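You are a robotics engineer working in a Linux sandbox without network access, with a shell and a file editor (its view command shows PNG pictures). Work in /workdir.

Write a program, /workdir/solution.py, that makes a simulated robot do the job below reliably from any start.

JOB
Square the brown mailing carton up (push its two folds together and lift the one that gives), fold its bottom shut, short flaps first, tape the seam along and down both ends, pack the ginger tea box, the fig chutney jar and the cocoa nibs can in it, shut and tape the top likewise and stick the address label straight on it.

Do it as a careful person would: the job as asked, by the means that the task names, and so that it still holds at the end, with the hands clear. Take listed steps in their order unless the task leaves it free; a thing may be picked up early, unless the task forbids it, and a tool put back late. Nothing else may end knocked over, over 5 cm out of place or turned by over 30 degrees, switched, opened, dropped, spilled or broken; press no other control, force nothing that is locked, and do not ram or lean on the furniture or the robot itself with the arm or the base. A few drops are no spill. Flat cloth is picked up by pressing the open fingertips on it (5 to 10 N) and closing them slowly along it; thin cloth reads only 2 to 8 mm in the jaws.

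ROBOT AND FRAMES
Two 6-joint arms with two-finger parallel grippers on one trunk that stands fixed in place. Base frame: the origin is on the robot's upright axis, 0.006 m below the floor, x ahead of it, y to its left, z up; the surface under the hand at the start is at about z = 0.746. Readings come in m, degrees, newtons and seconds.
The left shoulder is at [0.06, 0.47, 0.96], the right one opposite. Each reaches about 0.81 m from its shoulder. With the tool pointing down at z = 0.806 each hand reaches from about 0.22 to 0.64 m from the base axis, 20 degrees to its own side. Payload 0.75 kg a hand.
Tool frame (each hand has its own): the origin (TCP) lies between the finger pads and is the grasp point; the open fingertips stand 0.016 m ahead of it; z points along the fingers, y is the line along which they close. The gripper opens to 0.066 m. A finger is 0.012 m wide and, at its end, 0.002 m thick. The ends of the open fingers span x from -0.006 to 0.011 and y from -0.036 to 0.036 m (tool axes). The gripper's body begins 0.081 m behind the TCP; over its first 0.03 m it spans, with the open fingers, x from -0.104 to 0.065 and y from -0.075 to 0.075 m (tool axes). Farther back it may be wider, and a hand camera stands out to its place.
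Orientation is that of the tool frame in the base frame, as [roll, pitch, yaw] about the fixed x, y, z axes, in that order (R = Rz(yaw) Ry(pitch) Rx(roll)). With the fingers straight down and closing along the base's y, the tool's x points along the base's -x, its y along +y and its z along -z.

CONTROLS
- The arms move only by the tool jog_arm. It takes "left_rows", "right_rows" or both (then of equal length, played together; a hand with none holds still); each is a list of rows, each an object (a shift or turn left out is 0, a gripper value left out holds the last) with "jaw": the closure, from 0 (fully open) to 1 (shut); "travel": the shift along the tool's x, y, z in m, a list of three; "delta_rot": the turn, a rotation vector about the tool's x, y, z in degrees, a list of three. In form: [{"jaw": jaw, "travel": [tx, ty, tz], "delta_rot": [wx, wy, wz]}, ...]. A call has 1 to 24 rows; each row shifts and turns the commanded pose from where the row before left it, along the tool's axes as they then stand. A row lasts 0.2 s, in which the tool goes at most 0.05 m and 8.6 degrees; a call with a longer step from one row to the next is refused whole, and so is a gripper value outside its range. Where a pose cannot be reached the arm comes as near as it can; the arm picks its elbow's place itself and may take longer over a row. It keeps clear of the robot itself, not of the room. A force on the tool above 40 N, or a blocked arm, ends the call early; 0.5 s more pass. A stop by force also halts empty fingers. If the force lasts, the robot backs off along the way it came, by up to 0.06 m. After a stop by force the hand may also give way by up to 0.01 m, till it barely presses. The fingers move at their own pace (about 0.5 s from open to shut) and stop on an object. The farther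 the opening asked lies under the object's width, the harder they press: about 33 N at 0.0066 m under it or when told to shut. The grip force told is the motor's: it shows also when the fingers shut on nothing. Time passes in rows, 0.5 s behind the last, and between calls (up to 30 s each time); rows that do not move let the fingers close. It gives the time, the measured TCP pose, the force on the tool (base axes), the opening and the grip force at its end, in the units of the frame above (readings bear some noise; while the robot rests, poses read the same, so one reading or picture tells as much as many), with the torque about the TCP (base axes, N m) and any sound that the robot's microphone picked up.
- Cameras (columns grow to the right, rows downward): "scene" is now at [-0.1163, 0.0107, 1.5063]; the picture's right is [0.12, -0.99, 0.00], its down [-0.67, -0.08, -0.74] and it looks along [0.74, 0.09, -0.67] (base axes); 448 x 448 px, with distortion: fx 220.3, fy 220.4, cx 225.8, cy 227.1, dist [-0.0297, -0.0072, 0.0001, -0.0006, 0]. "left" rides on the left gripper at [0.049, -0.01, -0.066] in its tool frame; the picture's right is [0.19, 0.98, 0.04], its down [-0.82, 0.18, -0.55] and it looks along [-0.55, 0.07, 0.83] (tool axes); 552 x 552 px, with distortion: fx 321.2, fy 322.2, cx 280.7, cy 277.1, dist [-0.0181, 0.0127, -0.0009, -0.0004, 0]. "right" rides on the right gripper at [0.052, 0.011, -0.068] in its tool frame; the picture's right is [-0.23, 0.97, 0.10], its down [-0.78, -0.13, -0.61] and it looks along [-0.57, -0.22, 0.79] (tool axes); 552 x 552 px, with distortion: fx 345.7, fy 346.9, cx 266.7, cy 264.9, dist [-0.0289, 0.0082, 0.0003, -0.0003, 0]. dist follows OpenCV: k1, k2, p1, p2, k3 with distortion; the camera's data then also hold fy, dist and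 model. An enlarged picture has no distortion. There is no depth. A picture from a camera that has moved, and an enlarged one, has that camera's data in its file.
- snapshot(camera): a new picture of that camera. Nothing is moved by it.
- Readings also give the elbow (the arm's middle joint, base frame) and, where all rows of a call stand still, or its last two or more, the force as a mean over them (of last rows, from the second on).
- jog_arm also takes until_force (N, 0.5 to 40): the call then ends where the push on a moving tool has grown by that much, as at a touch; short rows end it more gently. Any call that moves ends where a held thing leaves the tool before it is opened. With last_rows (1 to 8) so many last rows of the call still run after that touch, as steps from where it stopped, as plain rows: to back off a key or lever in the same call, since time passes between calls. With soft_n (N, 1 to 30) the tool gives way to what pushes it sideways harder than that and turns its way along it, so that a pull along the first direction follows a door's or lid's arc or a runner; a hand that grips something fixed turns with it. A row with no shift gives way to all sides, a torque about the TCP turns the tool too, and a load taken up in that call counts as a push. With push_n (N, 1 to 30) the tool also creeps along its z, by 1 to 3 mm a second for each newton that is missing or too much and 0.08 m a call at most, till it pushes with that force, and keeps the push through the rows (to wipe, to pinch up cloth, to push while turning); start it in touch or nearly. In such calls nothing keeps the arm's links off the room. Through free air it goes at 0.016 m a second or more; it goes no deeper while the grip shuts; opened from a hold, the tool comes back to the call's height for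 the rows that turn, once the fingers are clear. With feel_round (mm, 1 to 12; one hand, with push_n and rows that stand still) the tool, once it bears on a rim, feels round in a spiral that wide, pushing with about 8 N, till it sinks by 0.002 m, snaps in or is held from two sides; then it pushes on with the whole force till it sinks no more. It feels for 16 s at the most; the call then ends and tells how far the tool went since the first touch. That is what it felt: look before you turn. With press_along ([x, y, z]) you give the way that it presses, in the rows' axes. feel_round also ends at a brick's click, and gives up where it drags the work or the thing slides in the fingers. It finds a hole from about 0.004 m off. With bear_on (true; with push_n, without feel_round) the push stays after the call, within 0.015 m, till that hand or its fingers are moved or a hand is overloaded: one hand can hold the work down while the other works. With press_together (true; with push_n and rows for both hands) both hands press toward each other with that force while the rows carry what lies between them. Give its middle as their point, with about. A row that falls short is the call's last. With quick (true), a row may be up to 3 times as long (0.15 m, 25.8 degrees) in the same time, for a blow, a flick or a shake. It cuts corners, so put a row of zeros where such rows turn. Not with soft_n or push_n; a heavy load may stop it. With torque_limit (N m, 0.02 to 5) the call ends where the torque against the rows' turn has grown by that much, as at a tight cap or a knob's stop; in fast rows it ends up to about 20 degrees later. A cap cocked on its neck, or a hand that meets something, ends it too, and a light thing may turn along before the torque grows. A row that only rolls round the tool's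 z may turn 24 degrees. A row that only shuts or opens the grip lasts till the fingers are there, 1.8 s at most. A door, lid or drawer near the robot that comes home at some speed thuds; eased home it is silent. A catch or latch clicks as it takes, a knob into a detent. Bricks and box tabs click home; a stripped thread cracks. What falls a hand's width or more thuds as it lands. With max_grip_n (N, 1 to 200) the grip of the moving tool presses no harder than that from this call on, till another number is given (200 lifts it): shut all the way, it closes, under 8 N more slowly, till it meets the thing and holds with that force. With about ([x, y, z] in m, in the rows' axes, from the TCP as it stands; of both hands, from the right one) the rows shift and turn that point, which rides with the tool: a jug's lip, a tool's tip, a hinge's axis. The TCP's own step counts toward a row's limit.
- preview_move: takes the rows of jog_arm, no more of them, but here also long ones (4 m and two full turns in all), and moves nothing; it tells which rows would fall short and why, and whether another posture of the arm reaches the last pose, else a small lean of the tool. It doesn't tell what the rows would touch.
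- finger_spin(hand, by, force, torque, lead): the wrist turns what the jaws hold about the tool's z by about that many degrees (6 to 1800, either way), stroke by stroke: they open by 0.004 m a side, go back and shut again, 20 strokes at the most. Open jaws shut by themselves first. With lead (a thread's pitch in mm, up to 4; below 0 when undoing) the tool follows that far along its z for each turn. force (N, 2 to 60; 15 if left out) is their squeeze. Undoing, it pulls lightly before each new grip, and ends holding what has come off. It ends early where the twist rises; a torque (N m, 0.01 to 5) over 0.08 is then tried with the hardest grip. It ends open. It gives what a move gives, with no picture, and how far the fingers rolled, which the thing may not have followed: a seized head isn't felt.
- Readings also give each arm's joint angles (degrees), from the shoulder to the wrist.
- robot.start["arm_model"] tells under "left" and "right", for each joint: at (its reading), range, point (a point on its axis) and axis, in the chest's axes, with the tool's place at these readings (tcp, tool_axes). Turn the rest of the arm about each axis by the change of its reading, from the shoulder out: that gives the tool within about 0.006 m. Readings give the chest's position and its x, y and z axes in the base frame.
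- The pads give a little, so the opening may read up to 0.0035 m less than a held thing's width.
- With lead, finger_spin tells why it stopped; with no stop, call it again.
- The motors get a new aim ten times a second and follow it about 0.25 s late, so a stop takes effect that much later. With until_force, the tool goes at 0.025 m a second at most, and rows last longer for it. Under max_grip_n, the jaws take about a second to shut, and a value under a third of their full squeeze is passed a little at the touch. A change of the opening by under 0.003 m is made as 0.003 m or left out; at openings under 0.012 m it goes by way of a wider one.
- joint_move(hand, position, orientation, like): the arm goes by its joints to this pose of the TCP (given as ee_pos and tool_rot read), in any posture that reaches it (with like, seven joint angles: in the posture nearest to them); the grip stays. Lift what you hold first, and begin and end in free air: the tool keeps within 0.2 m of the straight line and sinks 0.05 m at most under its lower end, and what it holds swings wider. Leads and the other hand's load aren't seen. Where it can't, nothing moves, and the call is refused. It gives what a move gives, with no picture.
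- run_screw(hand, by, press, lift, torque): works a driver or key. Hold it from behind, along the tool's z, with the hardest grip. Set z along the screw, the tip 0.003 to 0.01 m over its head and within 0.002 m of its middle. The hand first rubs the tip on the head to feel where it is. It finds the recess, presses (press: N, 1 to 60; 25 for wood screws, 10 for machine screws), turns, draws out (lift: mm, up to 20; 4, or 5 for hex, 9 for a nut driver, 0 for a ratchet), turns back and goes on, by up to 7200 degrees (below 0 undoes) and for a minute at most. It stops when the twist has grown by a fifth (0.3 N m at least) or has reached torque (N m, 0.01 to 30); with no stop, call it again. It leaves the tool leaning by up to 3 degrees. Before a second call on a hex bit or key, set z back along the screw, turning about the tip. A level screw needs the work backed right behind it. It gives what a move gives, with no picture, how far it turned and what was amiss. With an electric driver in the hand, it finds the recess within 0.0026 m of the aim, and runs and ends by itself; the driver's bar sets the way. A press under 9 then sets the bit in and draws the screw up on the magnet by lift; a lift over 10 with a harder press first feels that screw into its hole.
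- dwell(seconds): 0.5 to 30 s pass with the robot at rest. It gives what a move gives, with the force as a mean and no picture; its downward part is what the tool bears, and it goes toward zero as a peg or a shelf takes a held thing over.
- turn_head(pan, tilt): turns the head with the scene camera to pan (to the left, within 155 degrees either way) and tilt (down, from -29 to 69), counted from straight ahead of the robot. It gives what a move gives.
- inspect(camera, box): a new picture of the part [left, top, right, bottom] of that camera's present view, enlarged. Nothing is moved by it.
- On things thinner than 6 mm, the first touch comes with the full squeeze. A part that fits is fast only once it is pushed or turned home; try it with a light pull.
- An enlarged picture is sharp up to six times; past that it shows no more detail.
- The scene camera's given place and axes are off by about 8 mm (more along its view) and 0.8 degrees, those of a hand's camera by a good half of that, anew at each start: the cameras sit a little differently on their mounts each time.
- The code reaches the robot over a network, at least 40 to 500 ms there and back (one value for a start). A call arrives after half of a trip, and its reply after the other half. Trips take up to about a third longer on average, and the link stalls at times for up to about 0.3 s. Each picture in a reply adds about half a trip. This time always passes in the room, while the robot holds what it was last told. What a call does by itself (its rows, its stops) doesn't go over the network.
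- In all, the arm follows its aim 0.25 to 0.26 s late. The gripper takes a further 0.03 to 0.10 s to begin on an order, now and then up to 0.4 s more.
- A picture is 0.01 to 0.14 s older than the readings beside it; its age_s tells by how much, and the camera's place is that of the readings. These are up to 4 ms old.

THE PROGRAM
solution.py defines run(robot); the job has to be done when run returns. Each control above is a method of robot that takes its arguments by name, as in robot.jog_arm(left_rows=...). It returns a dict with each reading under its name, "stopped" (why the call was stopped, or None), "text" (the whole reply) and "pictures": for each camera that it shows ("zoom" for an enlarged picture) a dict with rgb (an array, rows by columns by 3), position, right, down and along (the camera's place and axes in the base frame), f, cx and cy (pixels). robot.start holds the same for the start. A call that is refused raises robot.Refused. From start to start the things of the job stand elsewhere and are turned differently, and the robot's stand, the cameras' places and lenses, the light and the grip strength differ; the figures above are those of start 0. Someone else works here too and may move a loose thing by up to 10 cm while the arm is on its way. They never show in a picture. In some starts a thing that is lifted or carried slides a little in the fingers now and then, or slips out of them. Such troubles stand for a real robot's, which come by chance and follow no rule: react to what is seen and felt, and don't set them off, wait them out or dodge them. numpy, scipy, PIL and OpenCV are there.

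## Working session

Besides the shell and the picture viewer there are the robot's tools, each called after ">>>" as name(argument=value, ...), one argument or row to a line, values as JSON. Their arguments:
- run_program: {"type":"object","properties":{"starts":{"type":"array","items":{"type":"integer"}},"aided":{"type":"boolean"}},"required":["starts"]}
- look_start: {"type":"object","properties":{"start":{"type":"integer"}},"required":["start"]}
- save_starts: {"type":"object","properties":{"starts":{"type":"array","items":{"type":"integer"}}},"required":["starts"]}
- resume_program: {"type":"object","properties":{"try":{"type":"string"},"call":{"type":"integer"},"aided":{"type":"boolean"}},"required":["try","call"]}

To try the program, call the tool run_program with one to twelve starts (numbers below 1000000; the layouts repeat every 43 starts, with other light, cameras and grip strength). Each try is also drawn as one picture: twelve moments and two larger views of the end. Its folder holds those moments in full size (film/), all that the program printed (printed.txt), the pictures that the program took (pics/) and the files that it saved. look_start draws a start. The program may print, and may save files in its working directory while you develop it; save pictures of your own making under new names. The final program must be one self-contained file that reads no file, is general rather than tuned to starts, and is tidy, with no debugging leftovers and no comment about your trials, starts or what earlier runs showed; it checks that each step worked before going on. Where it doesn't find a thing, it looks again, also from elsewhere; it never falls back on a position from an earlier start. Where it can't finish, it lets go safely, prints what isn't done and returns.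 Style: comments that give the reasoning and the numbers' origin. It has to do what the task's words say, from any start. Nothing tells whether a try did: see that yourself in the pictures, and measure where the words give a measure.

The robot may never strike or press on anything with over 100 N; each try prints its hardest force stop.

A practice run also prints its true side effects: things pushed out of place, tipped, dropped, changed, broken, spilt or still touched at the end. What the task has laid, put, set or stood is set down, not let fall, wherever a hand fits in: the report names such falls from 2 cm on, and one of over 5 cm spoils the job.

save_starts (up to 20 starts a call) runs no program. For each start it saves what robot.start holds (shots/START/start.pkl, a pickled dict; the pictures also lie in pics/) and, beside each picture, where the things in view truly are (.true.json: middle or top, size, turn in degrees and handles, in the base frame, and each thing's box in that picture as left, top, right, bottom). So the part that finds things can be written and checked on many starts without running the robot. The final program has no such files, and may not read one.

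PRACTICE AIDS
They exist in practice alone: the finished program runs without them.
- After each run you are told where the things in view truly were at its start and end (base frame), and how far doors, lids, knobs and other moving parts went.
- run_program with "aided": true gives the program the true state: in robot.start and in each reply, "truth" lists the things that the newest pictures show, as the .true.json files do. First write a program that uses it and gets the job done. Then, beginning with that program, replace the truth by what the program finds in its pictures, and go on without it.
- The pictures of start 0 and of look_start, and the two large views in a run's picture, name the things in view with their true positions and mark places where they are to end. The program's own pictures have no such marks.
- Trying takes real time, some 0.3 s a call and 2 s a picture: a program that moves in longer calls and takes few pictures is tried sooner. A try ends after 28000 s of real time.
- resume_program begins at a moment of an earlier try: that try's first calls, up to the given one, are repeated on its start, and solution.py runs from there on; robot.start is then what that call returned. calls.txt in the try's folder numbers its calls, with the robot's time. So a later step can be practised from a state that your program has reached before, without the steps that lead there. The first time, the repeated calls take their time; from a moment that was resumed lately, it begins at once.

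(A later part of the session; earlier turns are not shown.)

```bash
cd /workdir && sed -n 1,330p src/9_job.py
```

```text
# ----------------------------------------------------------------------------------- the job

class Job:
    """The steps. Each checks what it has done, and can be begun again after a Trouble."""

    def __init__(self, robot):
        self.rig = Rig(robot)
        self.scene = Scene(self.rig)
        self.left, self.right = self.rig.arms
        self.work = None        # the spot where the carton is to stand
        self.attempt = 0        # at the present step
        self.gun_home = None    # where the tape gun belongs
        self.grasp = SAGGED     # the hand's pose in the gun's frame
        self.notches = 0        # by how many the gun presses harder than planned
        self.sealed = None      # the rim whose seam has been taped last
        self.pinch = None       # how the hand holds the label
        self.way_back = None    # down to where the thing in the hand came from

    def stages(self):
        return [('calibrate the arms', self.scene.take_bearings), ('find the things', self.scene.survey),
                ('square the carton up', self.square_up), ('stand it up', self.stand_up),
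                ('fold the bottom shut', self.fold), ('tape the bottom', self.tape),
                ('lay the carton down', self.lay_down), ('set it upright', self.set_upright),
                *[(f'pack the {name}', self.pack) for name in PACKING],
                ('fold the top shut', self.fold), ('tape the top', self.tape), ('stick the label on', self.label)]

    def persist(self, step, tries=5):
        for attempt in range(tries):
            try:
                self.attempt = attempt
                return step()
            except Trouble as trouble:
                if attempt == tries - 1:
                    raise
                print(f'Trying again, as {trouble}.')
                self.let_go()

    def let_go(self):
        """Backs the hands off, puts what they hold back where it came from (except the label), and parks them."""
        for arm in self.rig.arms[::-1]:
            with contextlib.suppress(Trouble):
                self.rig.go(arm, arm.pose, above(arm.pose @ Pose(-.02 * Z), .04), step=.01)
                arm.anchored = False
                for _ in range(5):
                    if arm.clearance(arm.q, self.scene.blocks())[0] < .01:
                        self.rig.go(arm, above(arm.aim @ Pose(-.008 * Z), .02), step=.01)
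        for arm in self.rig.arms:
            for _ in range(3):
                with contextlib.suppress(Trouble):
                    if arm.weight and arm.width > .003:
                        self.put_down(arm, *self.way_back)
                    elif arm.weight:
                        arm.hold()
                    self.scene.park(arm)
                    break

    def enter(self, arm, ways, width=None, touched=(), enough=AMPLE):
        """Chooses one of the ways, which may touch the things `touched`, and goes to its start."""
        choice = arm.choose(ways, BODY + self.scene.blocks(*touched), enough=enough, width=width)
        if choice.margin < -.004:
            raise Trouble(f'the {arm.side} hand has no room or no reach for its way')
        self.scene.travel(arm, choice.path[0], width)
        return choice.way

    def enter_carton(self, arm, ways, width=None, enough=AMPLE):
        return self.enter(arm, self.scene.carton.pose @ ways, width, [self.scene.carton], enough)

    def hover(self, arm, thing, ways):
        """Goes to the start of one of the ways (in a thing's frame) and has another look, as someone
        may have moved the thing meanwhile. Gives the way that it has chosen."""
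        for _ in range(4):
            planned = thing.pose
            way = self.enter(arm, planned @ ways, WIDE, [thing], .01)
            self.scene.find(thing, arm)
            if apart(planned, thing.pose) < .015:
                if norm(arm.aim.p - way[0].p) > .001:       # it has made way for the scene camera
                    self.enter(arm, [way], WIDE, [thing])
                return planned.inverse() @ way
        raise Trouble(f'the {thing.name} does not stay in one place')

    def pick(self, arm, good, grasps):
        for _ in range(2):      # it may still be moved while the hand comes down
            way = self.hover(arm, good, descents(grasps))
            self.rig.go(arm, good.pose @ way[1], step=.012)
            seen = self.scene.look(good, good.pose, arm=arm)
            if seen.quality > FAINT and apart(seen.pose, good.pose) < .015:
                break
        grasp, way, half = as_held(good, way[-1]), good.pose @ way, good.blocks()[0][1]
        self.rig.go(arm, way[-1], step=.012)
        self.grip(arm, good, good.seen.width, 12)
        balls = np.array([(x, 0, z, half[1]) for x in (half[1] - half[0], half[0] - half[1]) for z in (.02, .04)])
        arm.hold(carried(balls, grasp), 1)
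        self.way_back = good, [way]
        self.rig.go(arm, *way[1::-1], step=.015)
        return grasp

    def grip(self, arm, thing, width, force):
        if arm.pose.p[2] > arm.aim.p[2] + .012:
            raise Trouble(f'a finger has come down on top of the {thing.name}')
        self.rig.jaws(arm, 0, force)
        if not .7 * width < arm.width < 1.2 * width:
            self.rig.jaws(arm, WIDE)
            raise Trouble(f'the jaws did not close on the {thing.name}')

    def put_down(self, arm, thing, ways, gap=.03, into=None):
        """Sets what the hand holds down along one of the ways, with a light push so that it does
        not fall, opens by `gap` and comes back. Gives the hand's pose down there."""
        way = self.enter(arm, ways, touched=[thing, into], enough=.008)
        if into:
            self.make_sure()
        self.rig.go(arm, *way[1:-1], way[-1].shifted(ZERO, -Z * (1 + arm.weight)), step=.009)
        if arm.width < .01:
            raise Trouble(f'the {thing.name} has slipped out of the hand')
        self.rig.jaws(arm, arm.width + gap)
        arm.hold()
        self.rig.go(arm, above(way[-1], .02), *[pose for pose in way[::-1] if pose.p[2] > way[-1].p[2] + .05], step=.015)
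        return way[-1]

    def feel_down(self, arm):
        """Lowers the hand in small steps till it follows no more: a picture tells a height only to 0.01 m."""
        for _ in range(14):
            height = arm.height
            self.rig.go(arm, above(arm.aim, -.0025))
            if arm.height > height - .001:
                break
        return arm.aim

    def draw_out(self, box):
        """Where the robot's plate leaves no room for a finger beside the box, slides it out with the
        fingertips on its top. It goes mostly lengthwise, as it would tip across its width."""
        def room(move):
            return distance_to(blocks, points_in(box.blocks(box.pose.shifted(move)))).min()

        for force in range(1, 7):
            if distance_to(BASE, box.pose @ lattice((0,), (-.068, .068), (.07,))).min() > 0:
                return
            blocks, inward = BODY + self.scene.blocks(box), -np.sign(box.pose.R[0, 1])
            ways = descents([touching((0, .008 * inward, box.seen.height + .012), tool(yaw, tilt))
                             for tilt in (0, 10, -10) for yaw in (90, -90)])
            arm = max(self.rig.arms, key=lambda arm: arm.choose(box.pose @ ways, blocks, width=WIDE).margin)
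            self.scene.park(self.rig.other(arm))
            way, before = self.hover(arm, box, ways), box.pose
            move = max(lattice((-.065, .065), (-.035, 0, .035), (0,)) @ before.R.T, key=room)
            self.rig.go(arm, *before @ way[1:], step=.01)
            hand = self.feel_down(arm)
            self.rig.go(arm, hand.shifted(ZERO, -force * Z), hand.shifted(move, 2 * unit(move) - force * Z),
                        hand.shifted(move), *[pose.shifted(move) for pose in before @ way[1::-1]], step=.008)
            box.seen.pose = before.shifted(move)
            self.scene.find(box, arm)
        raise Trouble(f'the {box.name} does not come away from the robot')

    def bring(self, good, keep_clear=NOTHING, waiting=()):
        """Takes an article to a free place outside the balls `keep_clear`. If it is hemmed in, it
        has to wait till its nearest neighbour is gone."""
        def ways(grasp):
            return [place @ descents([grasp])[0] for place in places]

        def distance(other):
            return 1 if other in (good, *waiting) else norm(other.pose.p - good.pose.p)

        if good.turned:
            self.draw_out(good)
        places = places_for(self.scene, good, keep_clear, self.work.pose)
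        blocks, plans = BODY + self.scene.blocks(good), [(-1, None, None)]
        for arm, tilt in itertools.product(self.rig.arms, (0, 18, 32)):
            grasps = goods_grasps(good, tilt)
            pick = arm.choose(good.pose @ descents(grasps), blocks, width=WIDE, enough=.01)
            if pick.margin > 0 and places:
                options = ways(as_held(good, good.pose.inverse() @ pick.way[-1]))
                put = arm.choose(options, blocks, enough=.008, width=WIDE)
                plans.append((min(pick.margin, put.margin, .008) - 1e-5 * options.index(put.way), arm, grasps))
        margin, arm, grasps = max(plans, key=lambda plan: plan[0])
        neighbour = min(self.scene.goods, key=distance)
        if margin < .002 and distance(neighbour) < .12:
            self.bring(neighbour, np.vstack([keep_clear, (*good.pose.p, .09)]), (good, *waiting))
            return self.bring(good, keep_clear, waiting)
        if arm is None:
            raise Trouble(f'no hand can take the {good.name}')
        self.scene.park(self.rig.other(arm))
        grasp = self.pick(arm, good, grasps)
        good.seen.pose = self.put_down(arm, good, ways(grasp)) @ grasp.inverse()
        self.scene.find(good, arm)

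    def clear(self, balls):
        """Moves the loose things that are among the balls."""
        scene = self.scene
        if in_way(scene.gun, balls):
            place = place_for_gun(scene, balls)
            self.take_gun()
            self.lay_gun(place)
        for good in sorted(scene.goods, key=lambda good: -good.pose.p[1]):
            if in_way(good, balls):
                self.bring(good, balls)

    def drag(self, goal, force):
        """Slides the flat carton, with a hand near each fold. If the left one does not reach it
        yet, the right one, which cannot turn it alone, brings the left fold to its place."""
        scene, here, end = self.scene, self.scene.carton.pose, goal
        ways = {self.left: dragging(.03 - END, ((0, 20), (20, 35))), self.right: dragging(.17) + dragging(.12)}
        if self.left.choose(here @ ways[self.left], BODY + scene.blocks(scene.carton), width=0).margin < 0:
            ways = {self.right: dragging(.05 - END) + dragging(0) + dragging(SIDE)}
            end = here.shifted(goal @ (-END * X) - here @ (-END * X))
            scene.park(self.left)
        hands = {arm: here.inverse() @ self.enter_carton(arm, options, 0, .008)[1] for arm, options in ways.items()}
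        if self.unmoved():
            self.rig.trace({arm: [here @ above(pose, .015), here @ pose] for arm, pose in hands.items()}, .012)
            pull = 3 * unit(end.p - here.p) - force * Z
            self.rig.trace({arm: [(spot @ pose).shifted(ZERO, pull) for spot in here.toward(end, (.1, .4, .7, 1))]
                            + [end @ pose, end @ above(pose, .09)] for arm, pose in hands.items()}, .012)
            scene.carton.seen.pose = goal
        if self.left not in hands:
            scene.park(self.right)
        scene.find(scene.carton)

    def unmoved(self, slack=.012):
        """Another look at the carton when the hands have come: someone may have moved it meanwhile."""
        before = self.scene.carton.seen
        if self.scene.spot(self.scene.carton) and apart(before.pose, self.scene.carton.pose) > slack:
            return False
        self.scene.carton.seen = before     # that view was the freer one
        return True

    def make_sure(self):
        """The same for the opened carton; the hands hide more of it, so small differences mean nothing."""
        if not self.unmoved(.03):
            raise Trouble('the carton has been moved')

    def raised(self):
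        return getattr(self.scene.carton.seen, 'skew', FLAT)

    def make_room(self):
        """Clears the way and slides the flat carton till it can be opened. Ends with the hands
        over its folds, and gives their ways."""
        scene = self.scene
        self.work = self.work or working_spot(scene)
        for count in range(7):
            # Once it is partly raised, sliding would press it flat again.
            spot = opening_spot(scene, .005 + .002 * count + .0005 * (self.raised() - FLAT))
            self.clear(np.vstack([spot.balls, self.work.balls]))
            if spot.pose is not scene.carton.pose:
                self.drag(spot.pose, min(7 + count, 11))
                continue
            ways = [self.enter_carton(arm, [way], WIDE) for arm, way in zip(self.rig.arms, opening())]
            if self.unmoved():
                return ways
        raise Trouble('the carton does not come to where it can be opened')

    def expect(self, state):
        """Checks that the carton has come into a new state. Away from where the hands have left it,
        other edges may mimic that state, so there the old one has to fit worse."""
        scene = self.scene
        seen = scene.sight(state)
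        if seen.quality > SURE and apart(seen.pose, state.pose) < .04:
            scene.carton, state.seen = state, seen
            return
        if state.model is scene.carton.model or scene.sight(scene.carton).quality < max(seen.quality, FAINT):
            scene.carton = state
        scene.find(scene.carton)
        if scene.carton is not state:
            raise Trouble('the carton has stayed as it was')

    def lying(self, pose, near):
        return Thing('carton', lying_carton, lying_room, pose, 20, skew=(70, 105), near=(near, near))

    def standing(self, pose, rim, **folds):
        folds = folds or dict.fromkeys(('left', 'right', 'near', 'far'), (-15, 15))
        return Thing('carton', standing_carton, standing_room, pose, 20, rim=(rim, rim), skew=(72, 102), **folds)

    def square_up(self):
        rig, scene = self.rig, self.scene
        scene.find(scene.carton)
        ways = self.make_room()
        frame, hands = scene.carton.pose, functools.partial(raising, tilt=(33, 25, 40)[self.attempt % 3])
        start = max(FLAT, self.raised() - 1.5)
        scene.carton.sizes['skew'] = FLAT, 95     # should it slip, it stays partly raised
        rig.both(frame @ [hands(start, gap=.008)], step=.01)
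        # The left hand gives way a little, so that its joints' friction helps it to hold.
        touch, frame = frame @ Pose(X * .004), frame @ Pose(X * -.002)
        rig.both([touch @ hands(start, 3), frame @ hands(start, SQUEEZE)], step=.003)
        rig.both(frame @ [hands(angle, SQUEEZE) for angle in (2.3, 3, 4, 5, 6, 8, *np.linspace(10, 102.5, 38)) if angle > start])
        rig.go(self.left, *ways[0][-2:])
        # Card springs back by some 45 degrees, so it is bent past square by as much.
        rig.go(self.right, *[frame @ hands(angle, SQUEEZE)[1] for angle in np.linspace(105, 134, 12)])
        rig.call('dwell', seconds=4)
        back = [frame @ hands(angle)[1].shifted(X * WIDTH * (cos(125) - cos(134))) for angle in range(125, 80, -5)]
        rig.go(self.right, *back, back[-1].shifted(frame.R @ (.05, 0, .06)))
        self.expect(self.lying(frame @ Pose(X * .015), -TUBE))

    def roll(self, roll, result):
        """Takes the carton between the hands, rolls it over and sets it down as the Thing `result`."""
        rig, scene = self.rig, self.scene
        before, after, angle = roll
        seen = scene.carton.seen
        lean = X * cos(seen.skew) * (before.p[2] if scene.carton.model is lying_carton else before.p[1])
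        ways = rolling(seen.pose @ before.shifted(lean), result.pose @ after, angle)
        pairs = [*zip(*[self.enter(*choice, [scene.carton]) for choice in zip(rig.arms, ways, (WIDE, 0))])]
        self.make_sure()
        rig.both(pairs[1:2])
        rig.both(pairs[2:3], step=.005)
        rig.both(pairs[3:-3], step=.015)
        rig.both(pairs[-3:-1], step=.007)
        rig.both(pairs[-1:])
        self.expect(result)

    def stand_up(self):
        self.roll(STAND_UP, self.standing(self.work.pose, BOTTOM_UP))

    def lay_down(self):
        self.roll(LAY_DOWN, self.lying(self.work.pose @ ON_ITS_SIDE, -WALL / 2))

    def set_upright(self):
        self.roll(SET_UPRIGHT, self.standing(self.work.pose, UPRIGHT))

    def settle(self, slack):
        """Slides the standing carton back to its spot if it has strayed, which also squares it."""
        seen = self.scene.carton.seen
        if apart(seen.pose, self.work.pose) > slack or abs(seen.skew - 90) > 6:
            result, axis = copy.deepcopy(self.scene.carton), Pose(Z * (seen.rim - .028))
            result.seen.pose = self.work.pose
            self.roll((axis, axis, 0), result)

    def see_flaps(self):
        scene = self.scene
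        scene.carton = self.standing(scene.carton.pose, scene.carton.seen.rim, near=(-15, 90), far=(-15, 90))
        scene.find(scene.carton)
        return scene.carton.seen

    def fold_three(self, frame, rim):
        """Both short flaps at once, so that their pushes cancel. The right hand then wedges them
        down while the left one folds the near flap, which locks them."""
```

```bash
cd /workdir && sed -n 330,720p src/9_job.py
```

```text
        down while the left one folds the near flap, which locks them."""
        rig, left, right = self.rig, self.left, self.right
        folder, _ = (frame.R.T @ self.enter_carton(arm, ways, WIDE, .01)[0].R for arm, ways in zip(rig.arms, folding(rim)))
        self.make_sure()
        rig.both(zip(*frame @ [sweeping(short_flap, rim, -1, folder), sweeping(short_flap, rim, 1, WEDGE)]))
        rig.go(right, *frame @ [wedging(rim, -.001, (-2, 0, -1.5)), wedging(rim, .016, -2.5 * Z)], step=.004)
        off = short_flap(rim, -1, folder, 60, .02)
        rig.go(left, *frame @ [short_flap(rim, -1, folder, 80), off], step=.01)
        rig.go(left, *frame @ [off.shifted((-.04, 0, .06)), *sweeping(long_flap, rim, -1, folder)], width=0)
        rig.jaws(right, .04)
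        rig.go(right, *frame @ [wedging(rim, -.095), wedging(rim, -.11).shifted(.06 * X)])
        rig.go(left, *frame @ closing(long_flap, rim, -1, folder)[::-1])

    def fold_far_flap(self, frame, rim):
        """It takes some 5 N, more than friction holds the carton with, so the right hand backs it."""
        rig, left, right = self.rig, self.left, self.right
        far, near = (self.enter_carton(*choice, .01) for choice in zip(rig.arms, folding(rim)[2:], (0, WIDE)))
        flap = long_flap, rim, 1, frame.R.T @ far[0].R
        rig.go(right, *near[1:])
        rig.jaws(right, BACKING_JAWS, 12)
        rig.go(left, *frame @ (sweeping(*flap) + closing(*flap)[::-1]))
        rig.go(left, left.aim.shifted(frame.R @ (-.08, 0, .02)))
        rig.jaws(right, WIDE)
        rig.go(right, *near[::-1], near[0].shifted(frame.R @ (.13, .04, .06)))

    def fold(self):
        self.see_flaps()
        self.settle(.015)
        before = self.scene.carton.seen
        if before.near < 30:
            self.fold_three(before.pose, before.rim)
        self.fold_far_flap(before.pose, before.rim)
        # Once folded, the far flap is seen edge on and may be missed; it has given way if the carton has not.
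        after = self.see_flaps()
        if after.near < 30 or after.far < 30 and apart(before.pose, after.pose) > .025:
            raise Trouble('the carton has slid away from under the fingers')

    def take_gun(self):
        gun, right = self.scene.gun, self.right
        way = self.hover(right, gun, gun_ways())
        way, self.gun_home = gun.pose @ way, self.gun_home or gun.pose
        self.rig.go(right, above(way[-1], .04), way[-1], step=.012)
        # Under the full grip it would stop somewhere short of sagging all the way.
        self.grip(right, gun, .022, 16)
        self.hold_gun(SAGGED)
        self.rig.go(right, *way[-2::-1], step=.012)
        self.rig.jaws(right, 0)

    def lay_gun(self, place):
        self.gauge_gun()
        self.put_down(self.right, self.scene.gun, laying(place, self.grasp), WIDE)
        self.scene.gun.seen.pose = place
        self.scene.find(self.scene.gun, self.right)

    def return_gun(self, place):
        gun = self.scene.gun
        if not len(self.right.load):
            self.scene.find(gun)
            if apart(gun.pose, place) < .035:
                return
            self.take_gun()
        self.lay_gun(place)
        if apart(gun.pose, place) > .035:
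            raise Trouble('the tape gun is not back in its place')

    def hold_gun(self, grasp):
        self.grasp, self.way_back = grasp, (self.scene.gun, laying(self.scene.gun.pose, grasp))
        self.right.hold(carried(GUN_BALLS, grasp), 3.4, grasp.inverse() @ ROLL, grasp.inverse() @ ROLLER, .23)

    def gauge_gun(self):
        """Measures how the gun sits in the jaws, holding it so that the camera looks across them."""
        scene, right = self.scene, self.right
        self.enter(right, [[standing((x, y, scene.table + z), yaw) @ Pose(R=turn('y', slope) @ turn('x', 90)) @ self.grasp]
                           for slope, yaw, z, y, x in lattice((112, 100), (-70, -85), (.3, .42), (-.5, -.42), (.4, .45))],
                   touched=[scene.gun])
        outline = Outline(held_gun, right.pose @ self.grasp.inverse() @ IN_JAWS, x=.03, y=.035, yaw=20, flex=6)
        seen = outline.fit([scene.zoom(outline.extent)])
        if seen.quality > .45:      # the hand hides much of it
            self.hold_gun(IN_JAWS @ seen.pose.inverse() @ right.pose)

    def press(self, run, inward):
        way = [pose.shifted(.0012 * self.notches * inward, pose.push + .4 * self.notches * inward) for pose in run]
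        self.rig.go(self.right, *self.scene.carton.pose @ way, step=.005)

    def roll_tape(self, run, inward, sound='rip', anew=False):
        """Takes the gun through a run, and tells whether the tape was heard. It sticks only where the
        roller bears on it, with a rip every 20 mm or so. Failing that, presses `inward` a notch
        harder from here on: at the run's end, which lays the slack tape too, or all `anew`."""
        for self.notches in range(self.notches, self.notches + 5):
            since = len(self.rig.sounds)
            self.press(run, inward)
            if any(word in self.rig.sounds[since:] for word in (sound, 'snap')):
                return True
            run = run if anew else run[-1:]
        return False

    def lay_strip(self):
        """Tells whether the strip was heard to run in one piece up the right wall and along the seam."""
        rig, scene, left, right = self.rig, self.scene, self.left, self.right
        frame, rim = scene.carton.pose, scene.carton.seen.rim
        way = self.enter_carton(left, straddling(rim), WIDE)
        self.make_sure()
        rig.go(left, *way[1:], step=.008)
        options = [taping(rim, self.grasp, flattest) for flattest in range(34, 44, 2)]
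        ways = [frame @ sum(runs.values(), []) for runs in options]
        runs = options[ways.index(self.enter(right, ways, touched=[scene.carton, scene.gun], enough=-.003))]
        rig.go(right, frame @ runs['near'][1], step=.012)
        self.notches = 0
        begun = self.roll_tape(runs['right end'], -X, anew=True) and self.roll_tape(runs['right edge'], -X)
        rig.sounds = ''
        if not (begun and self.roll_tape(runs['right seam'], -Z)):
            raise Trouble('the tape does not stick')
        # The tape holds the flaps by now, so the left hand can get out of its path.
        rig.go(left, above(left.aim, .04).shifted(frame.R @ (-.04, 0, 0)))
        rig.go(left, *self.enter_carton(left, cornering(rim), 0, .006)[1:], step=.008)
        rig.ease(left)
        checks, heights = zip(*[(self.roll_tape([pose], -Z), right.height) for pose in runs['left seam']])
        # The roller drops by 15 mm or more as it leaves the top.
        for pose in runs['left edge']:
            if right.height > heights[-2] - .009:
                rig.go(right, frame @ pose, step=.005)
        whole = all(checks) and 'snap' not in rig.sounds
        # This way round the gun has up to 10 degrees of play in the jaws. The hand takes that up
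        # by turning, till the roller is felt to bear; less will do where the tape is heard.
        play = 0
        for pose, firm in zip(frame @ runs['left end'], (2.4, 3.6, 3.6)):
            rig.sounds = ''
            for play in np.arange(play, 12, 1.5):
                rig.go(right, Pose(pose.p, pose.R @ turn('z', -play), pose.push), step=.005)
                if right.felt(frame.R @ X) > (1.2 if rig.sounds else firm):
                    break
        if not rig.sounds.endswith('snap'):
            self.roll_tape(runs['cut'], X, 'snap')
        rig.go(right, *frame @ runs['away'], step=.012)
        rig.go(left, above(left.aim, .05))
        return whole

    def tape(self):
        scene = self.scene
        rim = self.see_flaps().rim
        way = scene.carton.pose @ sum(taping(rim, self.grasp).values(), [])
        self.settle(.025 if self.right.choose([way], BODY).margin > .002 else .005)
        self.take_gun()
        self.gauge_gun()
        if self.grasp.p[2] > SAGGED.p[2] + .012:
            raise Trouble('the gun has slid out to the fingertips')
        if self.lay_strip():
            self.sealed = rim
        scene.carton = Thing('carton', taped_carton, taped_room, scene.carton.pose, 20, rim=(rim, rim), skew=(82, 98))
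        self.persist(functools.partial(self.return_gun, scene.gun.pose if scene.goods else self.gun_home))
        scene.park(self.left)
        scene.find(scene.carton)
        # A further strip adds to the ones before; it is not worth it for the last few millimetres.
        if self.sealed != rim or scene.taped_down() < .046 - .004 * self.attempt:
            raise Trouble('the tape does not run along the seam and down both ends')

    def pack(self):
        scene, right = self.scene, self.right
        good = scene.goods[0]
        self.settle(.035)
        if good.turned:
            self.draw_out(good)
        grasps = packing_grasps(good)
        if right.choose(good.pose @ descents(grasps), BODY + scene.blocks(good), width=WIDE).margin < .002:
            self.bring(good)
        scene.park(self.left)
        grasp = self.pick(right, good, grasps)
        self.put_down(right, good, [scene.carton.pose @ packing(good.name, grasp)], .008, scene.carton)
        scene.goods.remove(good)
        scene.find(scene.carton)

    def take_label(self):
        rig, scene, left = self.rig, self.scene, self.left

        def margin(pinch):
            return min(.008, *(left.choose(thing.pose @ ways, BODY + scene.blocks(thing), width=0).margin
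                               for thing, ways in ((scene.feeder, peeling(pinch)), (scene.carton, [labelling(pinch)]))))

        scene.park(left)
        scene.find(scene.feeder)
        if max(map(margin, PINCHES)) < .002 and self.attempt % 2 == 0:      # the carton may be in the way
            self.work.pose @= Pose(X * .025)
            self.settle(0)
        self.pinch = max(PINCHES, key=margin)
        way = self.enter(left, scene.feeder.pose @ peeling(self.pinch), LABEL_JAWS, [scene.feeder], .004)
        rig.go(left, *way[1:3], step=.006)
        rig.jaws(left, 0)
        rig.go(left, *way[3:], step=.005)
        left.hold(LABEL_BALLS)

    def label(self):
        rig, scene, left, right = self.rig, self.scene, self.left, self.right
        if not len(left.load):
            self.take_label()
        way, frame = self.enter_carton(left, [labelling(self.pinch)]), scene.carton.pose
        if scene.look(scene.feeder, scene.feeder.pose).quality > SURE:      # its outline includes the label
            left.hold()
            raise Trouble('the label has stayed on the feeder')
        self.enter_carton(right, [[dabbing(.11, .09), dabbing(-.05)]], .045)
        self.make_sure()
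        rig.go(left, *way[1:4], step=.004)
        rig.go(right, *frame @ [dabbing(.01, .03), dabbing(.01, .01), dabbing(.01)], step=.008)
        rig.go(left, above(way[3], .005), width=.014)
        left.hold()
        rig.go(left, *way[4:], step=.006)
        # Stroking would take the light carton along, so the label is dabbed down.
        rig.go(right, *frame @ [dabbing(x, height) for x in (.01, .03, .048, -.01, -.03, -.048) for height in (.01, 0, .01)],
               step=.008)
        for arm in (right, left):
            scene.park(arm)
        scene.find(scene.carton)
        place = scene.carton.pose @ LABEL_PLACE
        seen = scene.look(Thing('label', label, None, place, 20), place, .03, 20)
        if seen.quality < SURE or abs(seen.pose.yaw - scene.carton.pose.yaw) > 6:
            raise Trouble('the label is not to be seen straight on the carton')


def run(robot):
    job = Job(robot)
    stages = job.stages()
    try:
        while stages:
            job.persist(stages[0][1])
            del stages[0]
        print('The carton is packed, taped and labelled.')
    except Trouble as trouble:
        job.let_go()
        print(f'Stopped, as {trouble}. Not done: {", ".join(name for name, _ in stages)}.')
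```

```bash
cd /workdir && cat src/7_ways.py
```

```text
# ------------------------------------------------------------ the hands' poses for each step
# In the carton's frame unless said otherwise. A pair of poses or ways is [left, right].

OUTSIDE = END + CARD
SQUEEZE = 12    # the push on the flat carton's folds


def touching(point, R, part=TIP, push=ZERO):
    """The hand's pose with `part` of it at `point`."""
    return Pose(point - R @ part, R, np.asarray(push, float))


def above(pose, height):
    return pose.shifted(Z * height)


def raising(angle, force=0, gap=0, tilt=33):
    """Both hands at the carton's two folds, with its short walls raised to `angle`.

    The left fold has the long wall under it: there steep fingers are a stop, borne down on the
    table so that they cannot ride over it, and later lean back from the wall that comes up. The
    right fold, with the short wall under it, is the one that gives; it is pushed along that wall,
    whose end lies 5 to 9 mm high. With the heel on the table, `tilt` sets the toe to that height.
    """
    along, force = vec(cos(angle), 0, sin(angle)), force * ramp(angle, (20, 40, 65, 102, 120), (1, .75, .4, .35, 0))
    left, right = ramp(angle, (45, 85), (25, 53)), ramp(angle, (40, 70), (tilt, 20))
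    # Past 125 degrees the right hand only sinks, and the carton slides under it.
    crease = vec(END + WIDTH * max(0, cos(125) - cos(angle)), 0, .012 * sin(tilt) - WIDTH * sin(FLAT))
    fold = crease + (WIDTH + ramp(angle, (15, 45), (0, .0025)) + gap) * along
    return [touching((-END - gap, 0, .012 * sin(left)), tool(0, left), TOE, force * max(.3, cos(angle)) * (X - Z) - 2 * Z),
            touching(fold, tool(180, right), TOE, -force * along - Z * (2 + force / 3) * (angle <= FLAT))]


def opening():
    """The main poses of each hand in squaring up; the left one's last two take it away."""
    left, right = zip(raising(FLAT, gap=.01), *map(raising, (10, 45, 70, 102.5)))
    return [[above(left[0], .08), *left, left[-1].shifted((-.03, 0, .02)), left[-1].shifted((-.07, 0, .155))],
            [above(right[0], .08), *right, raising(134)[1]]]


def rolling(start, end, angle):
    """Each hand's ways to carry the carton between them, as in a lathe, and roll it by `angle`
    about the x axis of the frames `start` and `end`. The shut right fingertips are only a pivot;
    the open left ones turn it. Fingertips slide on the walls when over 15 degrees off square."""
    def way(side, R, turning):
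        def hand(axis, share, gap=0, load=0):
            return axis @ touching(side * (OUTSIDE + gap) * X, turn('x', turning * (share - .5)) @ R, TOE,
                                   (0 if gap else -side * CLASP, 0, load))

        return [hand(above(start, .09), 0, .03), hand(start, 0, .02), hand(start, 0),
                *[hand(axis, share, load=weight) for axis, share in zip(high[0].toward(high[1], shares), shares)],
                hand(end, 1), hand(end, 1, .02), hand(above(end, .09), 1, .03)]

    # The flaps' corners swing 0.147 m out from the carton's middle. Unless it is rolled, it slides.
    lift, weight = (.055, 1.5) if angle else (0, 0)
    high = [Pose((*axis.p[:2], max(start.p[2], end.p[2]) + lift), axis.R) for axis in (start, end)]
    shares = np.linspace(0, 1, 7)
    # Till it is taped, the left fingertips keep it square; for that they must not lie along its creases.
    middles = (0, 25, 45, -10) if angle < 0 else (0, -25, 25, -45, 45)
    return [[way(-1, turn('x', middle) @ tool(0, 80), angle) for middle in middles],
            [way(1, turn('x', middle) @ tool(180, 78), 0) for middle in (0, -30, 30)]]


# The push between the hands, and where the axis of each roll passes through the carton before and
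# after it: from lying onto its top flaps, from there onto its side again, and on onto its bottom.
CLASP = 8
HIGH_AXIS, FAR_AXIS = Pose((0, 0, SIDE + .028)), Pose((0, .026, TUBE))
STAND_UP, LAY_DOWN = (HIGH_AXIS, FAR_AXIS, -90), (FAR_AXIS, HIGH_AXIS, 90)
SET_UPRIGHT = Pose((0, .018, SIDE + .002)), Pose((0, 0, WALL / 2 + .021)), 90
ON_ITS_SIDE = Pose((0, -.025, 0))

# While folding, the left hand leans in from the left with its jaws one above the other, and the
# right one comes from above with its jaws along x; the bulky sides point away from the robot.
FOLDERS = [tool(yaw, tilt, -90) for yaw, tilt in ((0, 48), (0, 57), (-15, 55), (0, 40))]
WEDGE, BACKING_JAWS = tool(90, 0), .048


def on_flap(crease, inward, angle, radii, off):
    """A point `off` outside a flap that is folded by `angle`, and the flap's outward normal."""
    normal = Z * sin(angle) - inward * cos(angle)
    return crease + (Z * cos(angle) + inward * sin(angle)) * ramp(angle, (0, 45, 90), radii) + normal * off, normal


def short_flap(rim, side, R, angle, gap=0):
    """One fingertip of the open left (-1) or right (1) hand on the short flap of its side."""
    y, radii = (.02, (.05, .046, .04)) if side < 0 else (.038, (.06, .062, .066))
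    point, normal = on_flap((side * END, y, rim), -side * X, angle, radii, CARD + gap)
    return touching(point, R, TIP - Y * WIDE / 2, -normal * (0 if gap else 1.8))


def wedging(rim, depth, push=ZERO):
    """The open right hand with one fingertip at the edge of each folded short flap."""
    return touching((0, .038, rim - depth), WEDGE, push=push)


def long_flap(rim, side, R, angle, gap=0):
    """The shut left fingertips on the near (-1) or the far (1) long flap. They rub it towards its
    crease, which bears the carton down on the table instead of pushing it away."""
    point, normal = on_flap((-.055, side * SIDE, rim + CARD), -side * Y, angle,
                            (.068, .053, .048), CARD + gap + ramp(angle, (0, 25), (.006, 0)))
    corner = min(normal @ R @ vec(x, y, 0) for x in (-.006, .006) for y in (-.002, .002))
    return touching(point - normal * corner, R, push=-normal * (0 if gap else 4))


def backing(rim, angle, gap=0):
    """One right fingertip on the near flap. The other ends up 0.02 m lower, before the near wall,
    and backs that wall once the jaws have closed to BACKING_JAWS."""
    point, normal = on_flap((-.025, -SIDE, rim + CARD), Y, angle, [.052] * 3, CARD + .002 + gap)
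    return touching(point, turn('x', 20) @ tool(0, -12), TOE + Y * WIDE / 2, -normal * (0 if gap else 4))


def sweeping(flap, *which, start=-3, count=19):
    """From above, down behind a flap that stands at the angle `start`, and over with it."""
    behind = flap(*which, start, .014)
    return [above(behind, .04), behind, *[flap(*which, angle) for angle in np.linspace(start, 90, count)]]


def closing(flap, *which):
    """The same for a long flap that has been folded, and has sprung back by about half."""
    return sweeping(flap, *which, start=35, count=7)


def folding(rim):
    """In their main poses, the ways of the left hand and of the right one for the short flaps and
    the near one, and then of each for the far flap."""
    sweep = functools.partial(sweeping, count=3)
    return [[sweep(short_flap, rim, -1, R) + sweep(long_flap, rim, -1, R) for R in FOLDERS],
            [sweep(short_flap, rim, 1, WEDGE)],
            [sweep(long_flap, rim, 1, R) for R in FOLDERS], [closing(backing, rim)]]


def holding(point, R, part, start, force):
    """The way for a part of the left hand to come down on a point of the carton's top."""
    return [touching(point + off, R, part, -Z * push) for off, push in ((start, 0), (.012 * Z, 0), (ZERO, force))]


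def straddling(rim):
    """An open fingertip on each long flap, leaning away from the tape gun."""
    return [holding(vec(-.06, 0, rim + 2 * CARD), tool(*hand), HEEL, Z * .09, 12)
            for hand in ((0, 60), (-15, 60), (0, 48), (-25, 55), (15, 60))]


def cornering(rim):
    """On the far edge, beside the tape gun's path, and with a finger's back, as its tip would pierce
    the card. The nearer it is to the middle, the less the carton swivels about it."""
    return [holding(vec(x, SIDE, rim + 2 * CARD), tool(-26, tilt, -70), KNUCKLE, (-.015, 0, .04), 13)
            for tilt in (76, 72) for x in (-.055, -.065, -.075, -.085)]


def gun_grasp(lean):
    """The hand on the gun's handle, in the gun's frame, leaning back from the roll of tape.
    From a forward lean it walks back along the handle as it comes upright, by 0.5 mm a degree."""
    return Pose(HANDLE - X * .0005 * min(lean, 0), tool(0, lean))


# The hand leans back as far as the robot's body lets it. When lifted, the gun sags in the fingers
# till its handle meets the hand, at a lean of 36 degrees.
LEANS = 30, 15, 0, -10, -20
SAG = 36
SAGGED = gun_grasp(SAG).shifted((-.006, 0, -.004))
GUN_BALLS = np.array([(x, HANDLE[1], -.004, .022) for x in (-.14, -.11, -.08)] + [
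    (*ROLL + .025 * heading(angle), .034) for angle in range(0, 360, 60)] + [(.11, -.03, 0, .03), (*ROLLER, .028)])


def gun_ways(grasp=SAGGED):
    """In its frame, ways down to where the gun lies. It turns about its nose there, by as much as it sags."""
    def hand(lean, share):
        lifted = max(lean, 0)
        gun = nose @ Pose(R=turn('y', share * (SAG - lifted))) @ nose.inverse()
        held = gun_grasp(lean + share * (lifted - lean))
        return Pose(gun @ held.p, held.R) @ SAGGED.inverse() @ grasp

    nose = Pose((ROLLER[0], 0, -GUN_HALF))
    return [[above(hand(lean, 1), .06), *[hand(lean, share) for share in np.linspace(1, 0, 4)]] for lean in LEANS]


def laying(place, grasp):
    """Ways to lay the gun down, short by what the hand sinks under its push: fingertips that open on the table jam."""
    return above(place, .005) @ gun_ways(grasp)


def carried(balls, grasp):
    return np.column_stack([grasp.inverse() @ balls[:, :3], balls[:, 3]])


def taping(rim, grasp, flattest=40):
    """The gun's runs, by name. Each entry gives the roller's x and height over the top, the
    handle's slope (90 is upright, less leans ahead and stretches the arm) and the push along x and z."""
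    wall, top = OUTSIDE + ROLLER_RADIUS - .001, ROLLER_RADIUS - .003
    seam = [(x, top, ramp(x, (-.1, .03, .1), (58, 76, 80)), -1.8, -3.5) for x in np.linspace(.072, -.108, 6)]
    # The roller may trail by 20 mm, as arm and fingers give. So it goes well past each edge before
    # it turns, or it would be jammed against the face that it is leaving.
    runs = {'near': [(wall + .04, .03, 74, 0, 0), (wall + .025, -.058, 82, 0, 0)],
            # At a slope under 78 the gun's frame would bear on the top edge instead.
            'right end': [(wall, -.058, 82, -2.6, 0), (wall, -.034, 82, -2.6, 0)],
            'right edge': [(wall, -.002, 82, -2.6, 2), (wall, top + .009, 80, -1.8, 1.5),
                           (END - .005, top, 80, -1.8, -2), seam[0]],
            'right seam': seam[1:2], 'left seam': seam[2:],
            'left edge': [(x, top, 56, -1.8, -3.5) for x in (-.114, -.12, -.127, -.135)],
            # The blade, 26 mm above the roller, meets the card from a slope of 44 on.
            'left end': [(-wall, -depth, flattest, 2.5, 0) for depth in (.011, .03, .049)],
            'cut': [(-wall, -.05, 64, 3, 0)],
            'away': [(-wall - .04, -.05, 60, 0, 0), (-wall - .04, .05, 70, 0, 0), (.1, .05, 76, 0, 0)]}

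    def hand(x, z, slope, along, up):
        # The push along the seam twists the gun in the jaws, which takes the roller off the seam.
        y = ramp(along, (-2.6, 0, 2.5), (-.009, 0, .012))
        return touching((x, y, rim + 2 * CARD + z), turn('y', slope) @ turn('x', 90) @ grasp.R,
                        grasp.inverse() @ ROLLER, (along, 0, up))

    return {name: [hand(*entry) for entry in run] for name, run in runs.items()}


# How far the fingertips reach over the label's edge, and how wide they open for that.
LABEL_GRIP, LABEL_JAWS = .014, .03
LABEL_BALLS = np.array([(0, 0, .055, .04), (0, 0, .09, .04)])
# As on the leaflet: lengthwise on the top, towards one long side.
LABEL_PLACE = Pose((0, -.02, UPRIGHT + 2 * CARD))
# How the hand may hold it: the jaws one above the other, and the fingers along it or at an angle.
PINCHES = [turn('x', angle) @ turn('z', spin) for angle in (0, 15, -15, 30, 40) for spin in (-90, 90)]


def peeling(pinch):
    """In the feeder's frame: ways to the label's free edge, and away with it."""
    return [[touching((0, LABEL_EDGE + y, FEEDER_TOP + z), tool(90, tilt) @ pinch) for y, z in (
        (-.025, .05), (-.012, .004), (LABEL_GRIP, 0), (-.01, .015), (-.03, .04), (-.04, .1))] for tilt in (70, 60)]


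def labelling(pinch):
    """The label droops so that its free end hangs 0.055 m under the fingertips and 0.083 m ahead.
    That end is put down first; then the hand sinks in an arc about it."""
    return LABEL_PLACE @ [touching((LABEL_LENGTH / 2 - back, 0, z), tool(0, tilt) @ pinch) for back, z, tilt in (
        (.083, .11, 70), (.083, .055, 70), (.094, .03, 67), (.099, .007, 64), (.135, .025, 64), (.17, .08, 64))]


def dabbing(x, height=0):
    """Both right fingertips on the label, side by side across it."""
    return LABEL_PLACE @ touching((x, 0, height), tool(180, 15), TOE, ZERO if height else -6 * Z)


# Where each article stands in the carton, the hand's tilt, and how far off the middle and how deep
# under the top it grips. The hand is as wide as the carton, so it enters slantwise; this keeps it
# 5 mm or more from the flaps and the goods. The lowest article is where the right flap dips in.
# The jar is held by its lid, as fingertips slip off its sloping shoulder.
PACKING = {'ginger tea box': SimpleNamespace(x=.031, y=.021, yaw=77, tilt=26, along=.012, depth=.012),
           'cocoa nibs can': SimpleNamespace(x=-.044, y=.023, yaw=127, tilt=19, along=0, depth=.012),
           'fig chutney jar': SimpleNamespace(x=-.029, y=-.041, yaw=-102, tilt=22, along=0, depth=.002)}


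def goods_grasps(thing, tilt, along=0):
    """In the article's frame: the jaws across its width. Close by something tall the hand may
    also have to lean sideways; the jaws then tip the box into line."""
    grasps = [Pose(Z * (thing.seen.height - PACKING[thing.name].depth) + heading(yaw) * along, tool(yaw, tilt))
              for yaw in range(0, 360, 180 if thing.turned else 30)]
    return grasps + [touching(grasp @ TIP, turn('x', lean) @ grasp.R)
                     for lean in (10, -10) for grasp in grasps if thing.turned]


def as_held(thing, grasp):
    """The grasp once the article is lifted, with its frame turned so that the hand points along x."""
    if thing.turned:
        grasp = touching(grasp @ TIP, turn('x', -atan2(grasp.R[1, 2], -grasp.R[2, 2])) @ grasp.R)
    return Pose(R=turn('z', atan2(grasp.R[0, 1], grasp.R[1, 1]))) @ grasp


def packing_grasps(thing):
    return goods_grasps(thing, PACKING[thing.name].tilt, PACKING[thing.name].along)


def descents(grasps):
    """Ways down to the grasps. At first the hand nods about its wrist, for its camera to see the whole article."""
    nod = Pose(-HAND * Z, turn('y', 8)) @ Pose(HAND * Z)
    return [[above(grasp @ Pose(-.05 * Z) @ nod, .06), above(grasp, .06), grasp] for grasp in grasps]


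def packing(name, grasp):
    """Past the flaps' edges in the middle of the opening, and then aside and down to its place."""
    place = PACKING[name]
    return [standing((place.x * share, place.y * share, z), place.yaw) @ grasp
            for share, z in ((.3, .205), (.3, .16), (1, .115), (1, 2 * CARD))]
```

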